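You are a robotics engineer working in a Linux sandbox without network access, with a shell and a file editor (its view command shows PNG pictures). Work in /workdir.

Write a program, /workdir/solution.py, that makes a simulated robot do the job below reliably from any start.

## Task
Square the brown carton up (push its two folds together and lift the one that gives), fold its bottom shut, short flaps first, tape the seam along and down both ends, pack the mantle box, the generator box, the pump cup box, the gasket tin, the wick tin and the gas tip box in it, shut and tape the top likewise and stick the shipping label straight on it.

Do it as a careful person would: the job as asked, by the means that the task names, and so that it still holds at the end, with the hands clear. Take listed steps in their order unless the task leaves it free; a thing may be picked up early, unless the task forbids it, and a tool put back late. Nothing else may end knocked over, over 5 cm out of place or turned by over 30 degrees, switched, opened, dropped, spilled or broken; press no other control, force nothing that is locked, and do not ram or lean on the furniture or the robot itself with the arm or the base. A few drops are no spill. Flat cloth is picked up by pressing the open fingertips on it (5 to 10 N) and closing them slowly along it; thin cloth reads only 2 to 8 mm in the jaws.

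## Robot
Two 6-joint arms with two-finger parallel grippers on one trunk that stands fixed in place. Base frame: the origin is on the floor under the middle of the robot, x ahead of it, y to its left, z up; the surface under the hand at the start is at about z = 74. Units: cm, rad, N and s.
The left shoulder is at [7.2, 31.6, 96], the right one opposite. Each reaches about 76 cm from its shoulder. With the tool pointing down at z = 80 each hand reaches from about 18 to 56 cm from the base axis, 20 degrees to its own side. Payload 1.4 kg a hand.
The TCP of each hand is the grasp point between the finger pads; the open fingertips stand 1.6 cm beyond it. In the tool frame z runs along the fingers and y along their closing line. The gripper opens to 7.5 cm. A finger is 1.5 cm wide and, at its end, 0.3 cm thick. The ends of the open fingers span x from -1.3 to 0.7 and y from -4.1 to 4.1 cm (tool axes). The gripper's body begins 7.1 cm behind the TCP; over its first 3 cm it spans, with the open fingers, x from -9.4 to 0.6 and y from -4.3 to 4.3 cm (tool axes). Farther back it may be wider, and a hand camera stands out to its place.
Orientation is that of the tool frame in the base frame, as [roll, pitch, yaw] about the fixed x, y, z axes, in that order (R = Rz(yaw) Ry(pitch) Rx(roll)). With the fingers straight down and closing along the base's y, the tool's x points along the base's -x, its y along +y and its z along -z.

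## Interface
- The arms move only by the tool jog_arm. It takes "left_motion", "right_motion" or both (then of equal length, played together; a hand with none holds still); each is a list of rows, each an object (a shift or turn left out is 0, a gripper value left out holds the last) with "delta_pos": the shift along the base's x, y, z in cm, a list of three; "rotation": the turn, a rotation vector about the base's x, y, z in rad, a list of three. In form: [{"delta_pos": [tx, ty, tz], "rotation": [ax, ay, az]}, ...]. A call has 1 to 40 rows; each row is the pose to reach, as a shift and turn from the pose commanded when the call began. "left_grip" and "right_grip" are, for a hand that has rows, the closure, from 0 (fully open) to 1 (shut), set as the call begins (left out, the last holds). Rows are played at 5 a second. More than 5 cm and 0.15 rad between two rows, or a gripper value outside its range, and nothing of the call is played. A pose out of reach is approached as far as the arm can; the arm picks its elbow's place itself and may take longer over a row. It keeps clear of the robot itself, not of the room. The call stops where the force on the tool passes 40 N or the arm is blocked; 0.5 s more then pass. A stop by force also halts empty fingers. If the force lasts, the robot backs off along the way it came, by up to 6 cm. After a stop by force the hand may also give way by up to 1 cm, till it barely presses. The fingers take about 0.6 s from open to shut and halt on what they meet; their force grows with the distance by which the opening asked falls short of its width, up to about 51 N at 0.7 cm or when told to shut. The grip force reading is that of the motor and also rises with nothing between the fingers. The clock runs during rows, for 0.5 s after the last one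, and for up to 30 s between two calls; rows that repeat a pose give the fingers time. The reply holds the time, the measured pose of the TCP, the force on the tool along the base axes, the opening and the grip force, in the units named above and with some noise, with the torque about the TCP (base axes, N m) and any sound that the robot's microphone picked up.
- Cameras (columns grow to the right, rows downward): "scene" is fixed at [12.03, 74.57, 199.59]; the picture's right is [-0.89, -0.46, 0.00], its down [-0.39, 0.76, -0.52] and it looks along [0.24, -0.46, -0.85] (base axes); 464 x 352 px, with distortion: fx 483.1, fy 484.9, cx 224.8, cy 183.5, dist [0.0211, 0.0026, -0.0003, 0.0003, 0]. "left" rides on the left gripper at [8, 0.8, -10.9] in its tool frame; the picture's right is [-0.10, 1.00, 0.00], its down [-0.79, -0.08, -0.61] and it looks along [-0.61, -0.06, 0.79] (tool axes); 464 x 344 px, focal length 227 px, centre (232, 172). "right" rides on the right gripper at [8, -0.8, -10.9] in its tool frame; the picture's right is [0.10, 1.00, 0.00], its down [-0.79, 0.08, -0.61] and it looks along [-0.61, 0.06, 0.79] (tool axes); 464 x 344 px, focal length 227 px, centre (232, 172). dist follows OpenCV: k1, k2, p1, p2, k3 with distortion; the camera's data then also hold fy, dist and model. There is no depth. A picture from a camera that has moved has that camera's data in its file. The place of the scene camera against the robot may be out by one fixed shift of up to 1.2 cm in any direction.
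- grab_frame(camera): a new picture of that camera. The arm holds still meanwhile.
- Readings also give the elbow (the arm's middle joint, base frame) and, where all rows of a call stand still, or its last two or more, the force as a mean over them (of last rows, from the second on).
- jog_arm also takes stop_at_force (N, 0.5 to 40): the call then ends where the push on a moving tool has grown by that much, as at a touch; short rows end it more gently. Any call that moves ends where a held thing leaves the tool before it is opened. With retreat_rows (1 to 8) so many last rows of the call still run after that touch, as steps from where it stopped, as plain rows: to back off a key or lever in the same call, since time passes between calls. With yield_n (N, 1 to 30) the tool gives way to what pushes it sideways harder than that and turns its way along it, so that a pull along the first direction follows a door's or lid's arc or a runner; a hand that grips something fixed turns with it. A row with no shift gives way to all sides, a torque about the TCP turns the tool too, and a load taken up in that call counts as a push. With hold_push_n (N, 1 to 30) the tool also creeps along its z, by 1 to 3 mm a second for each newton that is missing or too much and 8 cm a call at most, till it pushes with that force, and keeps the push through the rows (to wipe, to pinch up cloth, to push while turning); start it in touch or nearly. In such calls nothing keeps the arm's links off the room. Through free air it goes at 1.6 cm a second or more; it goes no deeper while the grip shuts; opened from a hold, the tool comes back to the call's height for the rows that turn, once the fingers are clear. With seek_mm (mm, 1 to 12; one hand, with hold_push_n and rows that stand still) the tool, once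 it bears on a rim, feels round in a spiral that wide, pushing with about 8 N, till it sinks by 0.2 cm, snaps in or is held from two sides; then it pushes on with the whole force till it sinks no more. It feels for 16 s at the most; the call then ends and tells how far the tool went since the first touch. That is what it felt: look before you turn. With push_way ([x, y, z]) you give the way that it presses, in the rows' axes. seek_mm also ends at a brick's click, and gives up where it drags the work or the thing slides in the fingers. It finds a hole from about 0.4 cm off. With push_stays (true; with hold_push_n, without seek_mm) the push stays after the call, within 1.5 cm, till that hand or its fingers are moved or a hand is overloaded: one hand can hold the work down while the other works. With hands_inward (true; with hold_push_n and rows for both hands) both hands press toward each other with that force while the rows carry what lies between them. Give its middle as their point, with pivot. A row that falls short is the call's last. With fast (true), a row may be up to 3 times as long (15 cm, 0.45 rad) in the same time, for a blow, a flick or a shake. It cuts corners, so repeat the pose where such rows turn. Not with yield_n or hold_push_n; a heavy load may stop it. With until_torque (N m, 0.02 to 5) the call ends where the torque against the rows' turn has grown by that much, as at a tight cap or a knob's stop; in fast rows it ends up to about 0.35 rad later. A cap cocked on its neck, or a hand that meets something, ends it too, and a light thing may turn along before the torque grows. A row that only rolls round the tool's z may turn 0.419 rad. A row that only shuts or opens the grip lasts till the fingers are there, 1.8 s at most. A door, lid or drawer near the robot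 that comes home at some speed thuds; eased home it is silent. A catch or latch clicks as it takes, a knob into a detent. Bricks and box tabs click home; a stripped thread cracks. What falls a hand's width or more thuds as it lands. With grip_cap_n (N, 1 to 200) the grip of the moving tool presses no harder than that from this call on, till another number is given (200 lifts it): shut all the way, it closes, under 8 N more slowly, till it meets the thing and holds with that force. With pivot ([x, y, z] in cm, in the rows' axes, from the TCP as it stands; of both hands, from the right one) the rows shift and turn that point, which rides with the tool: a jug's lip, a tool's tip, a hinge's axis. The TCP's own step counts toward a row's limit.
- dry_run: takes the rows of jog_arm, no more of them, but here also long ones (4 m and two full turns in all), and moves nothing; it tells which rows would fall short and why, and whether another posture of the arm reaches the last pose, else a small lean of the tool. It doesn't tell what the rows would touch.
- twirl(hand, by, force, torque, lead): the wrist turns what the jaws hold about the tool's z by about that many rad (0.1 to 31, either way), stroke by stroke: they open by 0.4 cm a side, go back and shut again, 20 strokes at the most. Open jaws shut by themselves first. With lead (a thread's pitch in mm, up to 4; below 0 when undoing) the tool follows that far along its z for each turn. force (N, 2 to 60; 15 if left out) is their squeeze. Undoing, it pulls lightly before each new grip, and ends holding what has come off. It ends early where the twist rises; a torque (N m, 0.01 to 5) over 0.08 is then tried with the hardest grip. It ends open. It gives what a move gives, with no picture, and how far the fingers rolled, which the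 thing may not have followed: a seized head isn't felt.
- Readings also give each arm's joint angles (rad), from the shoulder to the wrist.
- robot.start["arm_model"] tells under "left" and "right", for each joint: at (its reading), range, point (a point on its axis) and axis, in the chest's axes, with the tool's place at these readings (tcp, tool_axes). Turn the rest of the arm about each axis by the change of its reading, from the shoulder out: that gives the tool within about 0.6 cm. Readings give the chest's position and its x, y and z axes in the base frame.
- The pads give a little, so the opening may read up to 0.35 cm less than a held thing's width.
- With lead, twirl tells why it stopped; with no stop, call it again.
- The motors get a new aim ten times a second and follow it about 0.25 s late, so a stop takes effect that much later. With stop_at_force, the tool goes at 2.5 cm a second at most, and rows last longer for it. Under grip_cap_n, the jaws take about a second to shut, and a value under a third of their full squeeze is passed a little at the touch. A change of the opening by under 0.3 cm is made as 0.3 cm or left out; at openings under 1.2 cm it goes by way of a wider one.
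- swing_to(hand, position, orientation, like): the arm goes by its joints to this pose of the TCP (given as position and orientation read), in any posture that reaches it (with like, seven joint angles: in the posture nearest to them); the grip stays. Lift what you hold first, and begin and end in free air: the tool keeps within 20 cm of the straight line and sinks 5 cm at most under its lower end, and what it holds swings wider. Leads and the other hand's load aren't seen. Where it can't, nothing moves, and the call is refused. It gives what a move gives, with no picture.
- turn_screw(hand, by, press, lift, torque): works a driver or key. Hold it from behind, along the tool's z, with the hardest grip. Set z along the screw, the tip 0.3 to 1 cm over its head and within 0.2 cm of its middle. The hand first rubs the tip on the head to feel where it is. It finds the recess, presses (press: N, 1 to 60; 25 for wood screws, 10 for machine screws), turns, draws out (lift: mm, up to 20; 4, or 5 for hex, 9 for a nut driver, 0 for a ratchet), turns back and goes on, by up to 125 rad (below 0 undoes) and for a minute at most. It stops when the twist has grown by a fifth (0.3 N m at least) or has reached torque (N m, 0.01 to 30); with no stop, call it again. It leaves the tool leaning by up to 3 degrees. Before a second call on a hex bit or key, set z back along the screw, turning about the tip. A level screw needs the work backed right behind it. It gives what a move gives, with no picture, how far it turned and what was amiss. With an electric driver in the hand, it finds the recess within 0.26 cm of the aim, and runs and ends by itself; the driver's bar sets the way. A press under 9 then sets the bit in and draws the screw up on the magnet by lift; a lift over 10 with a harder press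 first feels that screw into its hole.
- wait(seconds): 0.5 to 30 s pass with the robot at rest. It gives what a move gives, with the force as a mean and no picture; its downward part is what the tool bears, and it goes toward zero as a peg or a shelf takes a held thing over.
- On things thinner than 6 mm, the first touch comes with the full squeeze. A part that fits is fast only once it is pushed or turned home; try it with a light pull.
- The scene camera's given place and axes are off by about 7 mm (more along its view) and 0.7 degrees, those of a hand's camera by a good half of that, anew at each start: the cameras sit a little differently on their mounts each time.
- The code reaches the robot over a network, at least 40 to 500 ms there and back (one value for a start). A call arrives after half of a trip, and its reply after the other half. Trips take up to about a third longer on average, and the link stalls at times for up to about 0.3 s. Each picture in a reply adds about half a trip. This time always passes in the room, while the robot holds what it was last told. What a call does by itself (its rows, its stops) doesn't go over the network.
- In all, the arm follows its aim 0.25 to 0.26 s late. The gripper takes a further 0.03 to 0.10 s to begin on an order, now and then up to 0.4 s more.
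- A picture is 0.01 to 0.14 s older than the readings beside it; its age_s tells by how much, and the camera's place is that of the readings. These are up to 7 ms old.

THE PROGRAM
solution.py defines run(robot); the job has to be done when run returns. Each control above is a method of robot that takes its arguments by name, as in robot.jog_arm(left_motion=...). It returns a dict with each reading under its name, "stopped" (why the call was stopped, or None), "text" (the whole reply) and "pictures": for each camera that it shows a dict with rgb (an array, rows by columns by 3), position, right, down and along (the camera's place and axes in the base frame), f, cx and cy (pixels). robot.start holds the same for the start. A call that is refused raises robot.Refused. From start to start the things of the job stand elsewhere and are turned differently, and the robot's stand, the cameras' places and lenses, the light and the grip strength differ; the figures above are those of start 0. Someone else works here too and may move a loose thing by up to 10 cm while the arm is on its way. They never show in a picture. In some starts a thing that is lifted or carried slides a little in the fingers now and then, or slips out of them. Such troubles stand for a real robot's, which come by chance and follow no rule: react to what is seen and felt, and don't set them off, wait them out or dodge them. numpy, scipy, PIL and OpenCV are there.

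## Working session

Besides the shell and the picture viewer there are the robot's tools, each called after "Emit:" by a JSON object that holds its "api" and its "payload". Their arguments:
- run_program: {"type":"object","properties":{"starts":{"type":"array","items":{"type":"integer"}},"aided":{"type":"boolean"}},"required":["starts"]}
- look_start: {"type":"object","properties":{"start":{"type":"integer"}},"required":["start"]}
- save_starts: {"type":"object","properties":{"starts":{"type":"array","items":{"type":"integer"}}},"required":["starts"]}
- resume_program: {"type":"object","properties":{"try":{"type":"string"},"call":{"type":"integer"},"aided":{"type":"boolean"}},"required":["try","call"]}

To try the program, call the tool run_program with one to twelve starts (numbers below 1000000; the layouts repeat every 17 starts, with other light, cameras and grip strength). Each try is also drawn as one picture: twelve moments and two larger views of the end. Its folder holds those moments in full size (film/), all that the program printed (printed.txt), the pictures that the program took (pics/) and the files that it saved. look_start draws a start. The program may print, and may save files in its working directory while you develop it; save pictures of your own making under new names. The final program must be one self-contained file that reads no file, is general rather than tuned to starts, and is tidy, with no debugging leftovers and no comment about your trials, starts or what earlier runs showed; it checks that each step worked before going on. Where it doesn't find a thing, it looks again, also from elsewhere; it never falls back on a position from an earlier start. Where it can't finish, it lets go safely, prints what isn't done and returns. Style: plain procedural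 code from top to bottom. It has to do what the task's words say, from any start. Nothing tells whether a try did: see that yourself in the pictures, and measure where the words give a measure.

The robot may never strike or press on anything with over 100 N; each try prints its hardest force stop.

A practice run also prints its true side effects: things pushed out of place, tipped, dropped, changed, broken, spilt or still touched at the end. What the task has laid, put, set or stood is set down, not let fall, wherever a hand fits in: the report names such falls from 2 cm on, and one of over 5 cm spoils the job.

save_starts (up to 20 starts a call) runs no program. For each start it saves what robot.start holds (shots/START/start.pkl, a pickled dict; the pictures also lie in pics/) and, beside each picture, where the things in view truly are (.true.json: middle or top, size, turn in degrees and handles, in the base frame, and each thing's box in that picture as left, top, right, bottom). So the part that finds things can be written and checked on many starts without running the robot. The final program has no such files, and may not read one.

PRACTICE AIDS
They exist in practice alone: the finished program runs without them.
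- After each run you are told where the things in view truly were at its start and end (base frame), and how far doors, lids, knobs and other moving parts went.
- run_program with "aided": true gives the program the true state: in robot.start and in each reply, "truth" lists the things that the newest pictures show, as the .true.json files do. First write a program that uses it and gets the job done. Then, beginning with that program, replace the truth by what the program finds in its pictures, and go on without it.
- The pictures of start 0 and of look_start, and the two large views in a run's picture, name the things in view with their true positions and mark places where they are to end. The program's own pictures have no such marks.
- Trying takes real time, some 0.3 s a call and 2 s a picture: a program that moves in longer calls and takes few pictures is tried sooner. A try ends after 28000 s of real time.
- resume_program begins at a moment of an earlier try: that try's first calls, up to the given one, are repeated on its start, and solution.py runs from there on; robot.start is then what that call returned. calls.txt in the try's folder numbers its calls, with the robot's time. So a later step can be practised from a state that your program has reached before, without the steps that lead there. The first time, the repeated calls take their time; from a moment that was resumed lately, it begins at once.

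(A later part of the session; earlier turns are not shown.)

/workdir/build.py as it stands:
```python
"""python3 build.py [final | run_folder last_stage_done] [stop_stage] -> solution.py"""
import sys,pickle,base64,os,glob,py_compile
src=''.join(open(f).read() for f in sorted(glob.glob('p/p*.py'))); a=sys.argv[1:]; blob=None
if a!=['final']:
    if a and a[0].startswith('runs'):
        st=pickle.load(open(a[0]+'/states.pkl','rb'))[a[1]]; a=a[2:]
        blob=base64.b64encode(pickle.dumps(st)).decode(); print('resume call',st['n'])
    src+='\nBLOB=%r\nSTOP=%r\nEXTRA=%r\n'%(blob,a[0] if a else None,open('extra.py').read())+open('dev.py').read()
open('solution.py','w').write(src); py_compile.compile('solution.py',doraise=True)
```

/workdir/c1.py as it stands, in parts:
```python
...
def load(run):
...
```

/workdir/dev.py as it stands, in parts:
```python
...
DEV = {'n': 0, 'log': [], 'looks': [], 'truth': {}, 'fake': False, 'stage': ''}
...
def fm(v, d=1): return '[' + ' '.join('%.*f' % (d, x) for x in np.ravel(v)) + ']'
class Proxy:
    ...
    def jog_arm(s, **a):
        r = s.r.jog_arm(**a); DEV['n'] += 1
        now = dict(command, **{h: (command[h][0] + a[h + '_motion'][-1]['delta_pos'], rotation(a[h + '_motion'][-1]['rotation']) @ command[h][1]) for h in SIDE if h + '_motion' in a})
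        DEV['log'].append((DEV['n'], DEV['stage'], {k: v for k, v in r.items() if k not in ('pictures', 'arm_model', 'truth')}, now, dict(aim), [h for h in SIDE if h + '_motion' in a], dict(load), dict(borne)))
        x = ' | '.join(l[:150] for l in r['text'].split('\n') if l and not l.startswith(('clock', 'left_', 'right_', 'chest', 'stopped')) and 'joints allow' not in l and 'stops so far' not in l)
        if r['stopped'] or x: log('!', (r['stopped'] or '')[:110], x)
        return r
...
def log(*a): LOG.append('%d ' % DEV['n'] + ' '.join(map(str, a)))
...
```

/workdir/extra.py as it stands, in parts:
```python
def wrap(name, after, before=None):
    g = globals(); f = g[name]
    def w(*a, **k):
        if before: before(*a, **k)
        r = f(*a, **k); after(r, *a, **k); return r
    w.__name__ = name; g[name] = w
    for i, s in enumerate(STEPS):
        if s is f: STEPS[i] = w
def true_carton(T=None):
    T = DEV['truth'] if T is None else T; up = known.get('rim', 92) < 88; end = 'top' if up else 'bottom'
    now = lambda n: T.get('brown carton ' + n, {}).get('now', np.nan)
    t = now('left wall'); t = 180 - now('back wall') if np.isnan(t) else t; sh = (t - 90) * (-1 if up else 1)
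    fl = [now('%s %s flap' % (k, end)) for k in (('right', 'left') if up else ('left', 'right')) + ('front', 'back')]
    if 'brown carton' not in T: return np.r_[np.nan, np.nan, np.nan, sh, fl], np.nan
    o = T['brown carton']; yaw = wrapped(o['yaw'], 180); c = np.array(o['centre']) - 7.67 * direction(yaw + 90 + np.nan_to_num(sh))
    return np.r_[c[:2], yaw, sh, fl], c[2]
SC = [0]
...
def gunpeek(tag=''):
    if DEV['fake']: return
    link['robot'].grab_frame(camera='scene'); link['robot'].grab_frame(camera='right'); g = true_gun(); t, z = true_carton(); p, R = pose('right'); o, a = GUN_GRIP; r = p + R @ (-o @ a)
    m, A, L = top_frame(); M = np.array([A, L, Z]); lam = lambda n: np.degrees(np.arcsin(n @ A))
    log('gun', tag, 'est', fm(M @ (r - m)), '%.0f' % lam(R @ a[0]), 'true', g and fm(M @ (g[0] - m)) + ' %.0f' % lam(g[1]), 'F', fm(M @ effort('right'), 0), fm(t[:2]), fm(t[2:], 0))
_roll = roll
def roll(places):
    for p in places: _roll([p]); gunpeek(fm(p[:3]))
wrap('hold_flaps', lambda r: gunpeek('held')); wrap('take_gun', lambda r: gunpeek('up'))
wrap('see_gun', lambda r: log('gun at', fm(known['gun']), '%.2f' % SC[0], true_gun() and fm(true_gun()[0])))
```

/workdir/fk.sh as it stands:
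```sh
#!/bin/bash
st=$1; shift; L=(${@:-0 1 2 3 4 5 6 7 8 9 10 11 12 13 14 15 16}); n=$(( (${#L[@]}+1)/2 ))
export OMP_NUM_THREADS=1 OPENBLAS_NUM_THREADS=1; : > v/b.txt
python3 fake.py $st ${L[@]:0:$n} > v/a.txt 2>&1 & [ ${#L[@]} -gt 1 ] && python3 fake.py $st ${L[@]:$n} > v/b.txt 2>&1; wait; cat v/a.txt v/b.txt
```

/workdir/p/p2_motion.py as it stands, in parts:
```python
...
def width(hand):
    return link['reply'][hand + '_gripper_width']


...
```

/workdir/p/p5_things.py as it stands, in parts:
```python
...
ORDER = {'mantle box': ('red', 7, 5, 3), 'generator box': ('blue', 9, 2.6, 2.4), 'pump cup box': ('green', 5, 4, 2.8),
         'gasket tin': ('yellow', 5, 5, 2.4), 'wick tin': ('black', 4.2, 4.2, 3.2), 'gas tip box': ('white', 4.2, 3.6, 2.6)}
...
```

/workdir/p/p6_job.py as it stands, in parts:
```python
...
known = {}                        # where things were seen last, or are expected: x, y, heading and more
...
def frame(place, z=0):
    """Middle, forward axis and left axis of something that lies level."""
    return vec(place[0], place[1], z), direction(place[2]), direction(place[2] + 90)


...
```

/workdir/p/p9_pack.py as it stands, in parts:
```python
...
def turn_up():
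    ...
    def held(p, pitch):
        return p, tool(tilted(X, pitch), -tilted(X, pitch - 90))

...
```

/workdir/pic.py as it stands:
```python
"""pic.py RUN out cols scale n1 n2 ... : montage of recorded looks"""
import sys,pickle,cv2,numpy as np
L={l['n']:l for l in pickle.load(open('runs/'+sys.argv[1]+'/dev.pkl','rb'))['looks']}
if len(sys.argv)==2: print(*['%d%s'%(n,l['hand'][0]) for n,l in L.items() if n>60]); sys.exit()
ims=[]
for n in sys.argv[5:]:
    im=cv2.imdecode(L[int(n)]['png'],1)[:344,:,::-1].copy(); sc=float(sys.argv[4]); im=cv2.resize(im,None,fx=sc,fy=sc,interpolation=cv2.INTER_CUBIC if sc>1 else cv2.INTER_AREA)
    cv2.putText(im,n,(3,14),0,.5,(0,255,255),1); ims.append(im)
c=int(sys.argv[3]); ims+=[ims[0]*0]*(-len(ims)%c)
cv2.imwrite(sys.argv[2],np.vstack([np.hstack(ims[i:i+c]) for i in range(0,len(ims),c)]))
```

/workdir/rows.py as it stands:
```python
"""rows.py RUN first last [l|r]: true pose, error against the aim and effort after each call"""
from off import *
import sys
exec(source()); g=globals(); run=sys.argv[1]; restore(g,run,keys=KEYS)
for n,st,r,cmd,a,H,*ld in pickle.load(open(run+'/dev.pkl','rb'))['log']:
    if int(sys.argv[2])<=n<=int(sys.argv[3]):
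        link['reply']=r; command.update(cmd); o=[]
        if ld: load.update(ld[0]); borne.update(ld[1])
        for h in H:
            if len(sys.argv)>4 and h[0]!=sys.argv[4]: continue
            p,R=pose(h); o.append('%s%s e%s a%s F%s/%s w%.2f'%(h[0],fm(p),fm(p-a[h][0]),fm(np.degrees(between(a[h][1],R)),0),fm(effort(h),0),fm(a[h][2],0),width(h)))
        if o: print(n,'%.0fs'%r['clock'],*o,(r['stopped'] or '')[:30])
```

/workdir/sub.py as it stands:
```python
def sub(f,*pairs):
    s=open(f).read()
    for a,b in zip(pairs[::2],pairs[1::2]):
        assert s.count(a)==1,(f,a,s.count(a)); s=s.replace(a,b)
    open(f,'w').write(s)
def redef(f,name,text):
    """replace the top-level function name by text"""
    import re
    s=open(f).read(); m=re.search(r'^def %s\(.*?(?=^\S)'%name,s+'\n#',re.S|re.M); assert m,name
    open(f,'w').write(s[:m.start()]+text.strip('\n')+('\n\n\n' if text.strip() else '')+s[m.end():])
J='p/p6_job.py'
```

```bash
cd /workdir && sed -i 's/tool(tilted(X, pitch), -tilted(X, pitch - 90))/tool(tilted(X, pitch), -X - Z)/' p/p9_pack.py && time ./fk.sh turn_up:pack
```

```text
0 DONE 196 0  mant 8/0 gene 20/-0 pump 24/0 gask 24/0 wick -0/0 gas  -0/0 | stow box 0.15 l body-left[42 7 82]
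1 DONE 190 0  mant -0/0 gene 0/12 pump 24/0 gask 24/0 wick -0/0 gas  40/0 | stow box 0.15 l body-left[42 7 82]
2 DONE 196 0  mant 12/-0 gene 28/0 pump 24/-0 gask 24/0 wick -0/0 gas  -0/0 | stow box 0.15 l body-left[42 7 82]
3 DONE 196 0  mant -0/0 gene -0/0 pump 24/0 gask 24/-0 wick -0/0 gas  -0/0 | stow box 0.15 l body-left[42 7 82]
4 DONE 196 0  mant -0/0 gene -0/0 pump 24/0 gask 24/-0 wick -0/0 gas  -0/0 | stow box 0.15 l body-left[42 7 82]
5 DONE 196 0  mant 28/0 gene -0/0 pump 20/0 gask 24/0 wick -0/0 gas  -0/0 | stow box 0.15 l body-left[41 4 82]
6 DONE 196 0  mant -0/0 gene -0/0 pump 24/0 gask 24/0 wick -0/0 gas  -0/0 | stow box 0.15 l body-left[42 7 82]
7 DONE 196 0  mant 12/0 gene -0/0 pump 24/0 gask 24/-0 wick -0/0 gas  -0/0 | stow box 0.15 l body-left[42 7 82]
8 DONE 196 0  mant -0/0 gene -0/0 pump 24/0 gask 24/0 wick -0/0 gas  -0/0 | stow box 0.15 l body-left[42 7 82]
9 DONE 196 0  mant 4/0 gene -0/0 pump 20/0 gask 24/0 wick -0/0 gas  -0/0 | stow box 0.15 l body-left[42 6 82] | take_item box 0.57 l cam-left[45 19 84]
10 DONE 195 0  mant 16/0 gene 4/0 pump 24/0 gask 24/0 wick -0/0 gas  -0/0 | stow box 0.15 l body-left[40 -1 82]
11 DONE 196 0  mant 8/0 gene 4/0 pump 24/0 gask 24/0 wick -0/0 gas  -0/0 | stow box 0.15 l body-left[42 7 82]
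12 DONE 196 0  mant -0/-6 gene -0/0 pump 32/-0 gask 24/0 wick -0/0 gas  -0/0 | stow box 0.15 l body-left[42 7 82]
13 DONE 196 0  mant 20/0 gene 12/0 pump 24/0 gask 24/-0 wick -0/0 gas  -0/0 | stow box 0.15 l body-left[42 7 82]
14 DONE 196 0  mant -0/0 gene -0/0 pump 24/0 gask 24/-0 wick -0/0 gas  -0/0 | stow box 0.15 l body-left[42 7 82]
15 DONE 197 0  mant -0/0 gene 12/0 pump 24/0 gask 24/0 wick -0/0 gas  -0/0 | stow box 0.15 l body-left[42 7 82]
16 DONE 196 0  mant -0/0 gene -0/0 pump 24/0 gask 24/0 wick -0/0 gas  -0/0 | stow box 0.15 l body-left[42 7 82] | take_item box -1.09 l cam-far[55 18 85]
real	1m26.664s
user	2m41.269s
sys	0m0.454s
```

```bash
cd /workdir && python3 - <<'E'
from sub import *
sub('extra.py',"""_roll = roll
def roll(places):
    for p in places: _roll([p]); gunpeek(fm(p[:3]))
wrap('hold_flaps', lambda r: gunpeek('held')); wrap('take_gun', lambda r: gunpeek('up'))
""","""wrap('roll', lambda r, p: gunpeek(fm(p[-1][:3]) + ' '.join(r)))
def items(tag=''):
    T = DEV['truth']; t, z = true_carton()
    if np.isnan(t[0]): t = known['carton']
    m, A, L = frame(t); M = np.array([A, L, Z])
    log('items', tag, *['%s%s%.0f' % (n[:3], fm(M @ (T[n]['centre'] - m)), T[n]['tilt']) for n in ORDER if n in T and abs((T[n]['centre'] - m) @ L) < 9])
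wrap('fit_item', lambda r, n, *a: DEV['stage'] == 'pack' and log('item', n[:4], fm(r[0]), '%.2f' % r[1], n in DEV['truth'] and fm(np.r_[DEV['truth'][n]['centre'], DEV['truth'][n]['yaw']])))
wrap('take_item', lambda r, n: log('w%.2f' % width('left')))
wrap('pack', lambda r: items())
wrap('see_on_end', lambda r: log('on end', fm(known['on end']), '%.2f' % SC[0], *[fm(o['centre']) + '%.0f/%.0f' % (o['yaw'], o['tilt']) for n, o in DEV['truth'].items() if n == 'brown carton']))
""")
sub('dev.py',"and 'joints allow' not in l","and 'joints allow' not in l and 'heard: rip' not in l")
E
python3 build.py pack
```

```text
(no output)
```

Emit:
{"api": "run_program", "payload": {"starts": [1,4,12], "aided": true}}

```text
start 1: the program ran to its end; ended at 699 s after 257 calls; force stops 0; side effects: none; picture: runs/125_start1/film.png
truly, at the start (base frame, cm): brown carton middle [51.4, 10.1, 74.2], turned -88.0 degrees; mantle box middle [43.4, 39.2, 76.7], turned 67.0 degrees; brown carton inside top [46.9, 9.9, 81.8], turned -88.0 degrees; generator box middle [63.7, 32.1, 76.4], turned 68.0 degrees; pump cup box middle [47.1, 49.1, 76.6], turned 72.0 degrees; gasket tin middle [53.0, 35.1, 76.4], turned 67.0 degrees; wick tin middle [56.9, 45.4, 76.8], turned 72.0 degrees; gas tip box middle [67.6, 42.4, 76.5], turned 72.0 degrees; shipping label middle [54.4, -39.9, 82.7], turned -89.0 degrees; brown carton back bottom flap middle [43.0, -5.2, 75.1], turned to 0.0 degrees (shut 90.0, open 0.0); brown carton front bottom flap middle [42.5, 9.8, 74.2], turned to 0.0 degrees (shut 90.0, open 0.0); brown carton left bottom flap middle [42.8, 13.3, 74.8], turned to 0.0 degrees (shut 90.0, open 0.0); brown carton back wall middle [51.9, -4.9, 75.1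], turned to 178.0 degrees (shut 90.0, open 0.0); brown carton left wall middle [51.3, 13.6, 74.8], turned to 2.0 degrees (shut 90.0, open 0.0); brown carton back top flap middle [60.7, -4.7, 75.1], turned to 0.0 degrees (shut 90.0, open 0.0); red tape gun middle [53.5, -24.4, 78.1], turned 1.0 degrees
truly, at the end (base frame, cm): brown carton middle [43.2, 12.4, 79.2], turned 1.0 degrees; mantle box middle [41.1, 7.0, 76.1], turned 1.0 degrees; generator box middle [40.1, 1.5, 75.9], turned -177.0 degrees; gasket tin middle [47.2, 2.7, 75.9], turned 67.0 degrees; wick tin middle [56.9, 45.4, 76.8], turned 72.0 degrees; gas tip box middle [67.6, 42.4, 76.5], turned 72.0 degrees; shipping label middle [54.4, -39.9, 82.7], turned -89.0 degrees; order board middle [55.4, 40.0, 74.6], turned 69.0 degrees; black outer flame cap middle [56.0, 71.2, 76.4], turned -90.0 degrees; inner flame cap middle [64.5, 71.2, 76.1], turned -90.0 degrees; brown carton back top flap middle [43.3, -3.0, 88.1], turned to -0.2 degrees (shut 90.0, open 0.0); stove burner board middle [56.0, 75.0, 75.1], turned -90.0 degrees; brown carton front top flap middle [43.2, 12.4, 88.1], turned to -0.1 degrees (shut 90.0, open 0.0); green t-shirt middle [86.0, 56.6, 77.5], its own corners (two of the hem, then the upper outer ends) [[86.5, 64.7, 74.2], [88.3, 57.1, 74.1], [76.2, 55.0, 74.1], [93.3, 62.7, 74.3]], the middle of its top edge [80.7, 47.4, 74.2], 17% lying open; red tape gun middle [54.4, -24.5, 78.1], turned 0.0 degrees; brown carton left top flap middle [32.0, 4.6, 87.7], turned to -0.6 degrees (shut 90.0, open 0.0)
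truly, parts that move: brown carton back bottom flap turns from 90 (shut) to 0 (open) degrees: 0 at the start, -11.4 to 90.3 on the way, 89.9 at the end; brown carton front bottom flap turns from 90 (shut) to 0 (open) degrees: 0 at the start, -0.1 to 90.3 on the way, 90.2 at the end; brown carton left bottom flap turns from 90 (shut) to 0 (open) degrees: 0 at the start, 0 to 157.6 on the way, 89.9 at the end; brown carton back wall turns from 90 (shut) to 0 (open) degrees: 178 at the start, 45 to 178 on the way, 89.8 at the end; brown carton left wall turns from 90 (shut) to 0 (open) degrees: 2 at the start, 2 to 135 on the way, 90.2 at the end; brown carton back top flap turns from 90 (shut) to 0 (open) degrees: 0 at the start, -1.2 to 4.7 on the way, -0.2 at the end; brown carton left top flap turns from 90 (shut) to 0 (open) degrees: 0 at the start, -1.5 to 0 on the way, -0.6 at the end; brown carton front top flap turns from 90 (shut) to 0 (open) degrees: 0 at the start, -1.7 to 6.6 on the way, -0.1 at the end
FAILED pack 257 Trouble('a pose is out of reach') move:302 < go:327 < take_item:1453 < w:5 < pack:1484

start 4: the program ran to its end; ended at 792 s after 288 calls; force stops 0; side effects: none; picture: runs/125_start4/film.png
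truly, at the start (base frame, cm): brown carton middle [41.5, 10.4, 74.2], turned -104.0 degrees; mantle box middle [46.7, 37.8, 76.7], turned -163.0 degrees; brown carton inside top [37.1, 11.5, 81.8], turned -104.0 degrees; generator box middle [39.1, 57.9, 76.4], turned -162.0 degrees; pump cup box middle [36.8, 34.3, 76.6], turned -158.0 degrees; gasket tin middle [43.7, 47.9, 76.4], turned -163.0 degrees; wick tin middle [33.3, 44.2, 76.8], turned -158.0 degrees; gas tip box middle [28.7, 54.3, 76.5], turned -158.0 degrees; shipping label middle [42.8, -41.4, 82.7], turned -90.0 degrees; brown carton back bottom flap middle [29.3, -2.0, 75.1], turned to 0.0 degrees (shut 90.0, open 0.0); brown carton front bottom flap middle [32.8, 12.5, 74.2], turned to 0.0 degrees (shut 90.0, open 0.0); brown carton back wall middle [37.9, -4.1, 75.1], turned to 178.0 degrees (shut 90.0, open 0.0); brown carton left bottom flap middle [34.0, 15.9, 74.8], turned to 0.0 degrees (shut 90.0, open 0.0); brown carton left wall middle [42.3, 13.8, 74.8], turned to 2.0 degrees (shut 90.0, open 0.0); brown carton back top flap middle [46.5, -6.2, 75.1], turned to 0.0 degrees (shut 90.0, open 0.0); copper reserve cap middle [32.5, 71.2, 76.1], turned -90.0 degrees
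truly, at the end (base frame, cm): brown carton middle [43.1, 13.9, 79.2], turned 2.0 degrees; mantle box middle [41.3, 8.4, 76.1], turned -179.0 degrees; generator box middle [40.7, 3.5, 75.9], turned -178.0 degrees; pump cup box middle [47.7, 10.2, 76.1], turned 178.0 degrees; gasket tin middle [47.8, 4.5, 76.0], turned -157.0 degrees; wick tin middle [44.5, 10.5, 79.1], turned 169.0 degrees; gas tip box middle [43.5, 3.2, 78.3], turned -177.0 degrees; shipping label middle [42.8, -41.4, 82.7], turned -90.0 degrees; brown carton back top flap middle [43.8, -1.5, 88.1], turned to -0.3 degrees (shut 90.0, open 0.0); brown carton front top flap middle [43.1, 14.0, 88.1], turned to -1.1 degrees (shut 90.0, open 0.0); brown carton left top flap middle [32.2, 5.8, 87.7], turned to -0.8 degrees (shut 90.0, open 0.0); brown carton back wall middle [43.8, -1.5, 79.2], turned to 90.4 degrees (shut 90.0, open 0.0); brown carton left wall middle [32.3, 5.8, 79.2], turned to 89.6 degrees (shut 90.0, open 0.0); brown carton right top flap middle [54.6, 6.6, 87.7], turned to 0.8 degrees (shut 90.0, open 0.0); brown carton left bottom flap middle [36.1, 6.0, 74.6], turned to 89.9 degrees (shut 90.0, open 0.0); brown carton back bottom flap middle [43.6, 2.3, 74.2], turned to 90.0 degrees (shut 90.0, open 0.0)
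truly, parts that move: brown carton back bottom flap turns from 90 (shut) to 0 (open) degrees: 0 at the start, -12.5 to 90.3 on the way, 90 at the end; brown carton front bottom flap turns from 90 (shut) to 0 (open) degrees: 0 at the start, 0 to 90.3 on the way, 90.2 at the end; brown carton back wall turns from 90 (shut) to 0 (open) degrees: 178 at the start, 45 to 178 on the way, 90.4 at the end; brown carton left bottom flap turns from 90 (shut) to 0 (open) degrees: 0 at the start, 0 to 167.6 on the way, 89.9 at the end; brown carton left wall turns from 90 (shut) to 0 (open) degrees: 2 at the start, 2 to 135 on the way, 89.6 at the end; brown carton back top flap turns from 90 (shut) to 0 (open) degrees: 0 at the start, -1.2 to 5 on the way, -0.3 at the end; brown carton right bottom flap turns from 90 (shut) to 0 (open) degrees: -0 at the start, -1.1 to 162.8 on the way, 89.9 at the end; brown carton right wall turns from 90 (shut) to 0 (open) degrees: 2 at the start, 2 to 91.2 on the way, 89.6 at the end
DONE 288 791.5

start 12: the program ran to its end; ended at 845 s after 298 calls; force stops 0; side effects: none; picture: runs/125_start12/film.png
truly, at the start (base frame, cm): brown carton middle [48.1, 15.7, 74.2], turned -61.0 degrees; mantle box middle [52.2, 62.1, 76.7], turned -33.0 degrees; brown carton inside top [44.3, 13.5, 81.8], turned -61.0 degrees; generator box middle [41.5, 43.4, 76.4], turned -33.0 degrees; pump cup box middle [61.2, 56.7, 76.6], turned -29.0 degrees; gasket tin middle [46.3, 53.3, 76.4], turned -33.0 degrees; wick tin middle [55.8, 47.7, 76.8], turned -29.0 degrees; gas tip box middle [51.0, 37.7, 76.5], turned -28.0 degrees; shipping label middle [50.8, -36.5, 82.7], turned -86.0 degrees; brown carton left bottom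 flap middle [39.0, 14.6, 74.8], turned to 0.0 degrees (shut 90.0, open 0.0); brown carton front bottom flap middle [40.4, 11.3, 74.2], turned to 0.0 degrees (shut 90.0, open 0.0); brown carton back bottom flap middle [47.7, -1.8, 75.1], turned to 0.0 degrees (shut 90.0, open 0.0); brown carton left wall middle [46.4, 18.7, 74.8], turned to 2.0 degrees (shut 90.0, open 0.0); brown carton back wall middle [55.5, 2.6, 75.1], turned to 178.0 degrees (shut 90.0, open 0.0); brown carton left top flap middle [53.8, 22.9, 74.8], turned to 0.0 degrees (shut 90.0, open 0.0); red tape gun middle [49.1, -21.1, 78.1], turned 4.0 degrees
truly, at the end (base frame, cm): brown carton middle [42.5, 15.1, 79.2], turned 2.0 degrees; mantle box middle [38.6, 11.7, 76.2], turned -176.0 degrees; generator box middle [40.0, 4.5, 75.9], turned 0.0 degrees; pump cup box middle [45.6, 13.0, 76.1], turned 2.0 degrees; shipping label middle [50.8, -36.5, 82.7], turned -86.0 degrees; brown carton back top flap middle [42.9, -0.3, 88.1], turned to -0.4 degrees (shut 90.0, open 0.0); brown carton front top flap middle [42.5, 15.2, 88.1], turned to -1.2 degrees (shut 90.0, open 0.0); brown carton left top flap middle [31.4, 7.0, 87.7], turned to -1.4 degrees (shut 90.0, open 0.0); brown carton back wall middle [42.9, -0.2, 79.2], turned to 89.4 degrees (shut 90.0, open 0.0); brown carton left wall middle [31.5, 7.0, 79.2], turned to 90.6 degrees (shut 90.0, open 0.0); brown carton right top flap middle [53.8, 7.8, 87.7], turned to 0.7 degrees (shut 90.0, open 0.0); brown carton left bottom flap middle [35.3, 7.1, 74.6], turned to 89.9 degrees (shut 90.0, open 0.0); brown carton right wall middle [53.9, 7.8, 79.2], turned to 90.6 degrees (shut 90.0, open 0.0); red tape gun middle [49.7, -21.0, 78.1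], turned 4.0 degrees; brown carton right bottom flap middle [50.1, 7.7, 74.6], turned to 89.9 degrees (shut 90.0, open 0.0); packing tool board middle [50.7, -28.0, 74.6], turned -86.0 degrees
truly, parts that move: brown carton left bottom flap turns from 90 (shut) to 0 (open) degrees: 0 at the start, 0 to 172 on the way, 89.9 at the end; brown carton front bottom flap turns from 90 (shut) to 0 (open) degrees: 0 at the start, -0.1 to 90.5 on the way, 90.2 at the end; brown carton back bottom flap turns from 90 (shut) to 0 (open) degrees: 0 at the start, -12.2 to 90.5 on the way, 90.1 at the end; brown carton left wall turns from 90 (shut) to 0 (open) degrees: 2 at the start, 2 to 135 on the way, 90.6 at the end; brown carton back wall turns from 90 (shut) to 0 (open) degrees: 178 at the start, 45 to 178 on the way, 89.4 at the end; brown carton left top flap turns from 90 (shut) to 0 (open) degrees: 0 at the start, -1.5 to 1.3 on the way, -1.4 at the end; brown carton front top flap turns from 90 (shut) to 0 (open) degrees: 0 at the start, -1.3 to 5.6 on the way, -1.2 at the end; brown carton back top flap turns from 90 (shut) to 0 (open) degrees: 0 at the start, -1.7 to 5.6 on the way, -0.4 at the end
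DONE 298 844.4
```

```bash
cd /workdir; ./lc.sh 125 take_gun | cut -c1-260; python3 pic.py 125_start4
```

```text
== 1 TAKE_GUN gun at [67.6 -28.9 0.9] 0.62 [67.7 -29.0 78.1] LAY_TAPE 
  gun [12.7 -5.4 4.0] est [13.3 0.3 -4.4] 6 true [13.1 -0.2 -4.0] 6 F [-11 -3 -0] [42.4 -6.2] [12 0 90 90 90 90] 
  gun [9.0 1.1 15.0]rip est [8.3 0.1 1.0] 15 true [8.1 0.7 1.2] 16 F [-2 -2 -7] [42.3 -6.3] [12 0 90 90 90 90] 
  gun [-2.5 1.1 44.0]rip est [-2.7 -0.1 1.4] 45 true [-3.1 1.0 1.1] 45 F [-3 -0 -10] [42.3 -6.2] [12 0 90 90 90 90] 
  gun [-17.0 -6.0 22.0]rip snap est [-17.6 0.4 -6.0] 21 true [-18.0 1.3 -6.1] 21 F [-1 2 -5] [43.3 -6.1] [13 0 90 90 90 90] PUT_GUN TIP_OVER 184:[42.5 -6.1] [12 -1 85 103 45 50] 0.25 true [43.2 -6.2] [13 0 90 90 90 90] z86.6 TURN_UP on end [51.2 -0.0 5.1] 0.23
  item mant [43.6 39.3 67.2 -0.2] 0.65 [43.4 39.2 76.7 67.0] w4.90 216:(43.0 5.4 0 -0)1 -1 -0 1 
  item gene [63.6 31.9 67.3 -0.2] 0.48 [63.7 32.1 76.4 68.0] w2.77 229:(43.1 5.2 0 -0)1 -1 -0 1 
  item pump [47.3 49.2 70.6 -0.5] 0.58 [47.1 49.1 76.6 72.0] w3.92 242:(43.1 5.8 1 -0)1 -1 -0 1 
  item gask [53.1 34.8 0.2 -0.2] 0.44 [53.0 35.1 76.4 67.0] w4.87 255:(43.3 4.7 1 -0)1 -1 -0 -0 
  item wick [57.1 44.8 -1.1 -0.0] 0.28 [56.9 45.4 76.8 72.0] FAILED Trouble('a pose is out of reach')
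== 4 TAKE_GUN gun at [56.5 -30.6 0.2] 0.67 [56.3 -30.8 78.1] LAY_TAPE 
  gun [12.7 -5.4 4.0]rip est [13.0 0.4 -4.8] 5 true [12.3 -0.8 -4.7] 5 F [-5 -1 0] [40.7 -6.2] [11 -0 90 90 90 90] 
  gun [9.0 1.1 15.0]rip est [8.6 0.3 1.3] 14 true [8.1 0.0 1.1] 15 F [-0 -1 -9] [40.7 -6.2] [11 -0 90 90 90 90] 
  gun [-2.5 1.1 44.0]rip est [-2.5 0.1 1.6] 44 true [-2.8 0.0 1.1] 45 F [-1 -0 -9] [40.8 -6.2] [11 nan 90 90 90 90] 
  gun [-17.0 -6.0 22.0]rip snap est [-17.1 0.5 -5.4] 22 true [-17.5 0.6 -5.9] 22 F [-0 0 -2] [42.1 -6.3] [15 -0 90 90 90 90] PUT_GUN TIP_OVER 191:[41.9 -6.1] [14 -3 88 97 43 50] 0.24 true [42.0 -6.4] [15 -0 90 90 90 90] z86.6 TURN_UP on end [50.9 0.1 2.0] 0.26
  item mant [46.7 37.9 17.9 -0.1] 0.67 [46.7 37.8 76.7 -163.0] w4.89 223:(43.4 5.5 0 0)1 -0 -0 1 
  item gene [39.0 57.9 18.3 -0.3] 0.67 [39.1 57.9 76.4 -162.0] w2.54 236:(43.3 5.5 0 0)1 -1 -0 1 
  item pump [36.9 34.4 22.2 -0.3] 0.64 [36.8 34.3 76.6 -158.0] w3.93 249:(43.5 6.3 2 0)1 -1 -0 1 
  item gask [43.6 47.6 -2.3 -0.1] 0.44 [43.7 47.9 76.4 -163.0] w4.91 262:(43.6 5.4 2 0)1 -1 -0 -0 
  item wick [33.2 44.1 -2.0 -0.2] 0.32 [33.3 44.2 76.8 -158.0] w4.11 275:(43.5 6.4 2 0)1 -1 -1 -0 
  item gas  [28.4 54.1 22.7 -0.0] 0.54 [28.7 54.3 76.5 -158.0] w3.56 288:(43.4 6.2 2 0)1 -1 -1 -0 
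  items  man[-2.0 2.2 76.1]4 gen[-2.8 -2.6 75.9]4 pum[4.4 3.8 76.1]0 gas[4.3 -1.9 76.0]3 wic[1.2 4.2 79.1]0 gas[-0.0 -3.0 78.3]0 DONE
== 12 TAKE_GUN gun at [63.5 -24.7 4.4] 0.59 [63.6 -25.0 78.1] LAY_TAPE 
  gun [12.7 -5.4 4.0]rip est [13.4 0.4 -4.5] 6 true [12.7 -0.3 -4.2] 6 F [-6 -1 -0] [40.8 -3.5] [11 1 94 92 90 90] 
  gun [9.0 1.1 15.0]rip est [8.5 0.2 1.0] 14 true [8.1 0.4 1.1] 15 F [0 -0 -9] [40.8 -3.6] [11 1 94 93 90 90] 
  gun [-2.5 1.1 44.0]rip est [-2.6 0.2 1.5] 44 true [-3.0 0.6 1.2] 45 F [-0 1 -10] [40.7 -3.4] [11 1 94 93 90 90] 
  gun [-17.0 -6.0 22.0]snap rip est [-16.9 0.2 -5.7] 23 true [-17.3 0.8 -6.1] 23 F [-0 1 -3] [42.3 -3.5] [14 1 94 93 90 90] PUT_GUN TIP_OVER 191:[40.9 -3.7] [12 -5 89 108 45 49] 0.24 true [42.2 -3.5] [14 1 94 93 90 90] z86.6 TURN_UP on end [51.3 0.2 3.0] 0.23 
  item mant [52.0 62.0 146.5 -0.4] 0.53 [52.2 62.1 76.7 -33.0] w5.06 223:(42.5 6.3 0 -1)1 -2 -0 1 
  item gene [41.6 43.1 147.2 -0.3] 0.70 [41.5 43.4 76.4 -33.0] w2.53 236:(42.5 6.3 0 -1)1 -2 -0 1 
  item pump [61.1 56.6 149.2 -0.6] 0.43 [61.2 56.7 76.6 -29.0] 
  item pump [61.2 54.8 149.0 -0.0] 0.03 [54.9 56.3 76.6 -31.0] 
  item pump [54.8 56.1 147.6 -0.2] 0.40 [54.9 56.3 76.6 -31.0] 
  item pump [55.2 55.7 149.5 -0.7] 0.47 [54.9 56.3 76.6 -31.0] w3.93 259:(42.8 7.2 3 -1)1 -2 -1 1 
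  item gask [46.6 52.9 -1.4 -0.2] 0.42 [46.3 53.3 76.4 -33.0] w4.90 272:(43.0 6.7 1 -1)1 -2 -1 0 
  item wick [55.7 47.3 4.5 -0.2] 0.25 [55.8 47.7 76.8 -29.0] w4.14 285:(42.9 7.9 1 -1)1 -1 -1 0 
  item gas  [50.8 37.7 152.2 -0.0] 0.28 [51.0 37.7 76.5 -28.0] w3.56 298:(42.7 7.4 2 -1)1 -1 -1 -0 
  items  man[-3.9 4.4 76.2]0 gen[-2.8 -2.8 75.9]4 pum[3.1 5.5 76.1]7 gas[5.4 -3.3 75.9]0 wic[1.8 0.4 76.5]90 gas[0.1 -3.1 78.2]4 DONE
69l 70r 78l 79r 85l 86r 92l 93r 108l 109r 124l 125r 133l 134r 140l 141r 147l 148r 150r 152r 165s 166r 168s 169r 173s 174r 179s 180r 190l 191r 199l 200r 209l 210r 212l 222l 223r 225l 235l 236r 238l 248l 249r 251l 261l 262r 264l 274l 275r 277l 287l 288r
```

```bash
cd /workdir && python3 pic.py 125_start4 v/a.png 3 0.9 190 191 288 && python3 pic.py 125_start12 v/b.png 3 0.9 190 191 297 && python3 pic.py 125_start1 v/c.png 3 0.9 183 184 254 && python3 -c "
import cv2,numpy as np
cv2.imwrite('v/a.png',np.vstack([cv2.imread('v/%s.png'%k) for k in 'abc']))"; python3 rows.py runs/125_start12 236 252 l
```

```text
237 650s l[56.9 52.4 87.9] e[-0.1 -0.1 -0.1] a[0 0 0] F[0 0 -0]/[0 0 0] w7.50 
239 652s l[60.6 55.6 81.4] e[0.2 0.2 0.1] a[0 -0 -0] F[0 0 -1]/[0 0 0] w7.50 
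240 654s l[61.3 56.3 78.0] e[0.4 -0.0 0.6] a[0 -1 -0] F[1 0 -1]/[0 0 0] w7.50 
241 662s l[61.3 56.5 77.9] e[0.3 0.1 0.5] a[0 -1 -0] F[1 1 -1]/[0 0 0] w0.07 
242 666s l[57.4 53.0 87.4] e[-0.2 0.2 -0.6] a[-0 1 -0] F[-1 -1 2]/[0 0 0] w7.47 
243 670s l[57.3 52.8 88.0] e[-0.2 -0.0 0.0] a[-0 0 -0] F[0 0 -0]/[0 0 0] w7.47 
245 673s l[49.3 51.4 97.3] e[-0.3 -0.0 -0.8] a[-0 2 0] F[-0 -0 2]/[0 0 0] w7.47 
247 679s l[50.8 56.3 88.2] e[-0.1 -0.1 -0.1] a[0 0 0] F[0 0 -1]/[0 0 0] w7.47 
249 681s l[54.2 56.3 81.6] e[-0.0 0.0 0.2] a[0 0 -0] F[0 0 -1]/[0 0 0] w6.58 
250 683s l[54.8 55.9 77.6] e[-0.2 0.0 0.1] a[-0 -0 0] F[0 -0 -1]/[0 0 0] w6.58 
251 688s l[54.7 55.9 77.4] e[-0.2 0.1 -0.1] a[-0 0 0] F[0 -0 -1]/[0 0 0] w3.93 
252 690s l[50.8 55.8 88.6] e[0.1 -0.1 -0.7] a[-0 1 0] F[-0 -0 1]/[0 0 0] w3.93 
```

View /workdir/v/a.png

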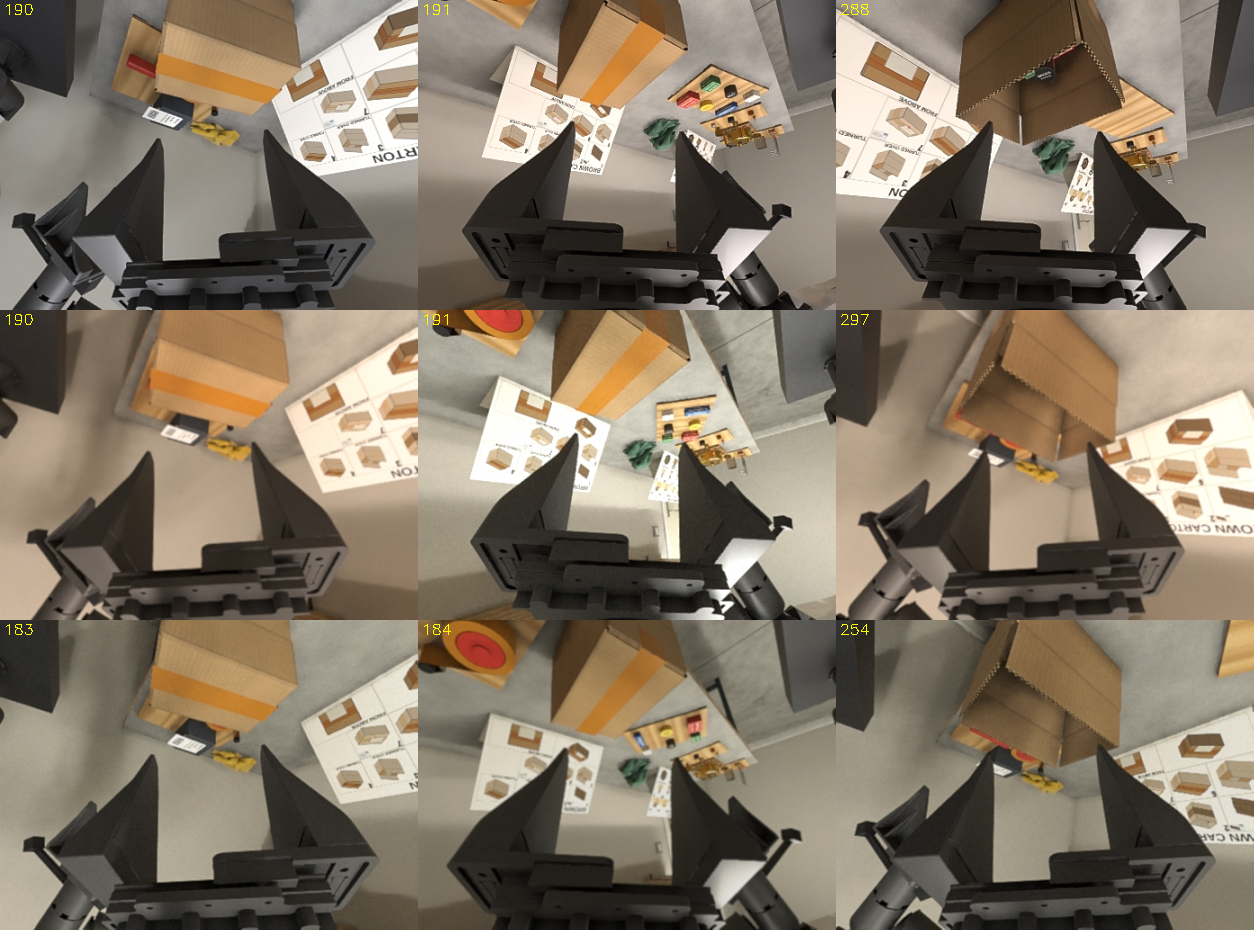

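```bash
cd /workdir && ls runs/108_start1 runs/109_start1 runs/110_start1 runs/102_start1 | head -70 | tr '\n' ' '; cat runs/109_start1/printed.txt | tail -30 | cut -c1-200; tail -32 runs/110_start1/printed.txt | cut -c1-200
```

```text
runs/102_start1: calls.txt film film.png h2.png log.pkl pics printed.txt solution.py states.pkl  runs/108_start1: calls.txt film film.png h0.png h1.png h2.png h3.png h4.png h5.png log.pkl pics printed.txt solution.py states.pkl  runs/109_start1: calls.txt film film.png h0.png h1.png h2.png h3.png h4.png h5.png log.pkl pics printed.txt solution.py states.pkl  runs/110_start1: calls.txt film film.png h0.png h1.png h2.png h3.png h4.png h5.png log.pkl pics printed.txt solution.py states.pkl -- take_label 400
   L 402 [54.4, -39.9, 82.7] -89.0 0 [7.6, 11.4, 0.0] [82.6, 82.8]
407  r p[49.6 -39.8 82.7] e[0.1 0.2 0.0] a[-0 -1 0] F[-1 -0 2] w3.37  
408 grip r p[50.0 -39.9 83.7] e[0.5 0.1 1.0] a[-1 -3 0] F[-7 0 4] w0.01  
   L 410 [54.6, -39.9, 83.4] -89.0 0 [7.6, 11.4, 0.0] [82.7, 84.2]
411  r p[50.2 -39.9 84.3] e[0.5 0.1 0.6] a[-1 -1 1] F[-1 -1 -2] w0.01  
[-1 -0 -0]
   L 413 [54.7, -40.0, 83.7] -89.0 0 [7.6, 11.4, 0.0] [82.7, 84.7]
415  r p[50.4 -39.9 84.8] e[0.3 0.1 0.1] a[-0 -0 0] F[-0 -1 -3] w0.01  
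[-3 1 3]
   L 417 [54.8, -40.0, 84.0] -90.0 0 [7.6, 11.4, 0.0] [82.7, 85.3]
419  r p[51.3 -39.9 86.3] e[0.4 0.0 0.1] a[-0 -0 0] F[-4 -1 1] w0.01  
[-1 0 1]
   L 421 [55.5, -40.1, 84.8] -90.0 19 [7.6, 11.4, 0.0] [82.7, 87.0]
423  r p[52.3 -39.8 87.8] e[0.3 0.1 -0.2] a[-0 0 0] F[-8 0 -0] w0.01  
[-0 0 1]
   L 425 [56.1, -40.0, 85.6] -90.0 32 [7.6, 11.4, 0.0] [82.7, 88.6]
427  r p[52.9 -39.9 89.2] e[0.2 0.0 -0.4] a[0 0 0] F[-3 0 -1] w0.01  
[-1 0 1]
   L 429 [56.5, -40.1, 86.3] -90.0 41 [7.6, 11.4, 0.0] [82.7, 89.9]
431  r p[53.9 -39.8 91.4] e[0.2 0.1 -0.5] a[0 -0 0] F[-4 0 -1] w0.01  
[-2 1 2]
   L 433 [56.5, -40.0, 87.4] -90.0 61 [7.6, 11.4, 0.0] [82.7, 92.1]
435  r p[45.9 -40.0 96.8] e[0.1 0.1 0.0] a[0 0 0] F[3 -0 1] w0.01  
   L 437 [49.3, -39.9, 93.5] -90.0 43 [7.6, 11.4, 0.0] [89.8, 97.1]
-- stick 437
   B1 [40.4, 0.5, 79.2] 15.0
   L 441 [42.3, -3.8, 89.4] -76.0 40 [7.6, 11.4, 0.0] [86.0, 92.7]
   L 444 [42.5, -3.7, 87.6] -76.0 36 [7.6, 11.4, 0.0] [84.5, 90.7]
   L 447 [42.3, -3.9, 86.4] -76.0 21 [7.6, 11.4, 0.0] [84.5, 88.4]
   L 450 [42.0, -4.1, 85.5] -76.0 7 [7.6, 11.4, 0.0] [84.5, 86.6]
   L 453 [41.9, -4.1, 85.2] -76.0 0 [7.6, 11.4, 0.0] [84.5, 85.9]
455  l p[44.8 -2.1 85.3] e[-0.2 -0.1 -0.5] a[0 1 1] F[1 0 8] w0.00  
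   L 457 [41.8, -4.2, 85.2] -76.0 0 [7.6, 11.4, 0.0] [84.5, 85.9]
459 grip r p[37.1 -4.9 86.1] e[0.1 0.1 0.5] a[1 -1 -0] F[1 -1 2] w1.51  
   L 461 [41.8, -4.2, 85.0] -76.0 0 [7.6, 11.4, 0.0] [84.5, 85.6]
463  r p[35.0 -5.4 86.2] e[-0.0 0.2 0.1] a[1 -0 1] F[2 2 -3] w1.53  
[-3 -1 1]
   L 465 [41.7, -4.2, 84.7] -76.0 0 [7.6, 11.4, 0.0] [84.4, 84.9]
467  r p[33.1 -5.9 86.2] e[-0.0 0.2 0.1] a[1 -0 0] F[2 2 -2] w1.53  
[-2 -1 0]
   L 469 [41.7, -4.2, 84.6] -76.0 0 [7.6, 11.4, 0.0] [84.4, 84.7]
471  r p[29.2 -7.0 86.1] e[-0.0 0.1 -0.0] a[1 0 1] F[2 2 -3] w1.53  
[-3 -1 1]
   L 473 [41.7, -4.2, 84.6] -76.0 0 [7.6, 11.4, 0.0] [84.4, 84.7]
   L 478 [41.7, -4.2, 84.6] -76.0 0 [7.6, 11.4, 0.0] [84.4, 84.7]
   L 481 [41.7, -4.2, 84.6] -76.0 0 [7.6, 11.4, 0.0] [84.4, 84.7]
   L 484 [41.7, -4.2, 84.5] -76.0 0 [7.6, 11.4, 0.0] [84.4, 84.6]
   L 487 [41.7, -4.2, 84.5] -76.0 0 [7.6, 11.4, 0.0] [84.4, 84.6]
   L 490 [41.7, -4.2, 84.5] -76.0 0 [7.6, 11.4, 0.0] [84.5, 84.6]
```

```bash
cd /workdir && python3 -c "
import cv2,numpy as np,pickle
a=[cv2.imread('runs/109_start1/h%d.png'%k) for k in (0,5)]+[cv2.imread('runs/102_start1/h2.png')]
cv2.imwrite('v/a.png',np.hstack([x[:344] for x in a]))
for s in range(17):
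    K=pickle.load(open('v/known_%d.pkl'%s,'rb')); print(s,np.round(K['label'],1),np.round(K['tool board'],1),end=' | ')
"; python3 - <<'E'
import json,glob
for f in glob.glob('/workdir/shots/1/pics/*true.json')[:3]:
    J=json.load(open(f)); J=J if isinstance(J,list) else J.get('things',J)
    for o in J:
        if 'label' in o['name'] or 'feed' in o['name'] or 'inside' in o['name']: print(o)
E
```

```text
0 [ 48.3 -40.1  -0.    0.1] [ 48.6 -31.7   0. ] | 1 [ 54.2 -39.9   1.   -0. ] [ 54.2 -31.4   1.1] | 2 [ 51.2 -51.2  -0.   -0.2] [ 51.3 -42.6   0.5] | 3 [ 39.2 -52.6   1.1   0.2] [ 39.6 -44.3   0.4] | 4 [ 43.2 -41.2   0.8  -0. ] [ 43.4 -32.7   0.9] | 5 [ 39.9 -57.8  -0.1   0.1] [ 40.3 -49.4  -1. ] | 6 [ 44.5 -46.3   2.7   0. ] [ 44.3 -37.8   2.6] | 7 [ 48.2 -50.2   2.   -0. ] [ 48.1 -41.8   2.1] | 8 [ 40.8 -46.2   0.3  -0. ] [ 41.3 -37.7  -0.1] | 9 [ 47.5 -49.6   0.4   0.1] [ 47.9 -41.3   0.5] | 10 [ 52.5 -55.9   0.5  -0.2] [ 52.8 -47.5   1.9] | 11 [ 47.4 -41.3   1.7   0. ] [ 47.5 -32.9   1.8] | 12 [ 51.  -36.5   4.6  -0.2] [ 50.2 -27.9   4.6] | 13 [ 50.7 -49.7   3.8  -0.2] [ 50.4 -41.3   4.4] | 14 [ 49.  -42.7  -0.8   0.1] [ 49.4 -34.4  -0.9] | 15 [ 51.1 -41.1   0.6  -0. ] [ 51.4 -32.6   0.4] | 16 [ 41.4 -51.3  -0.8  -0. ] [ 41.8 -42.8  -1.5] | {'name': 'brown carton inside', 'top': [46.9, 9.9, 81.8], 'size': [20.8, 13.8], 'yaw': -88.0}
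{'name': 'shipping label', 'centre': [54.4, -39.9, 82.7], 'size': [7.6, 11.4, 0.0], 'yaw': -89.0, 'tilt': 0, 'foot_top_z': [82.6, 82.8], 'box': [264, 45, 303, 70]}
{'name': 'brown carton inside', 'top': [46.9, 9.9, 81.8], 'size': [20.8, 13.8], 'yaw': -88.0}
{'name': 'shipping label', 'centre': [54.4, -39.9, 82.7], 'size': [7.6, 11.4, 0.0], 'yaw': -89.0, 'tilt': 0, 'foot_top_z': [82.6, 82.8], 'box': [0, 202, 41, 244]}
{'name': 'brown carton inside', 'top': [46.9, 9.9, 81.8], 'size': [20.8, 13.8], 'yaw': -88.0}
{'name': 'shipping label', 'centre': [54.4, -39.9, 82.7], 'size': [7.6, 11.4, 0.0], 'yaw': -89.0, 'tilt': 0, 'foot_top_z': [82.6, 82.8]}
```

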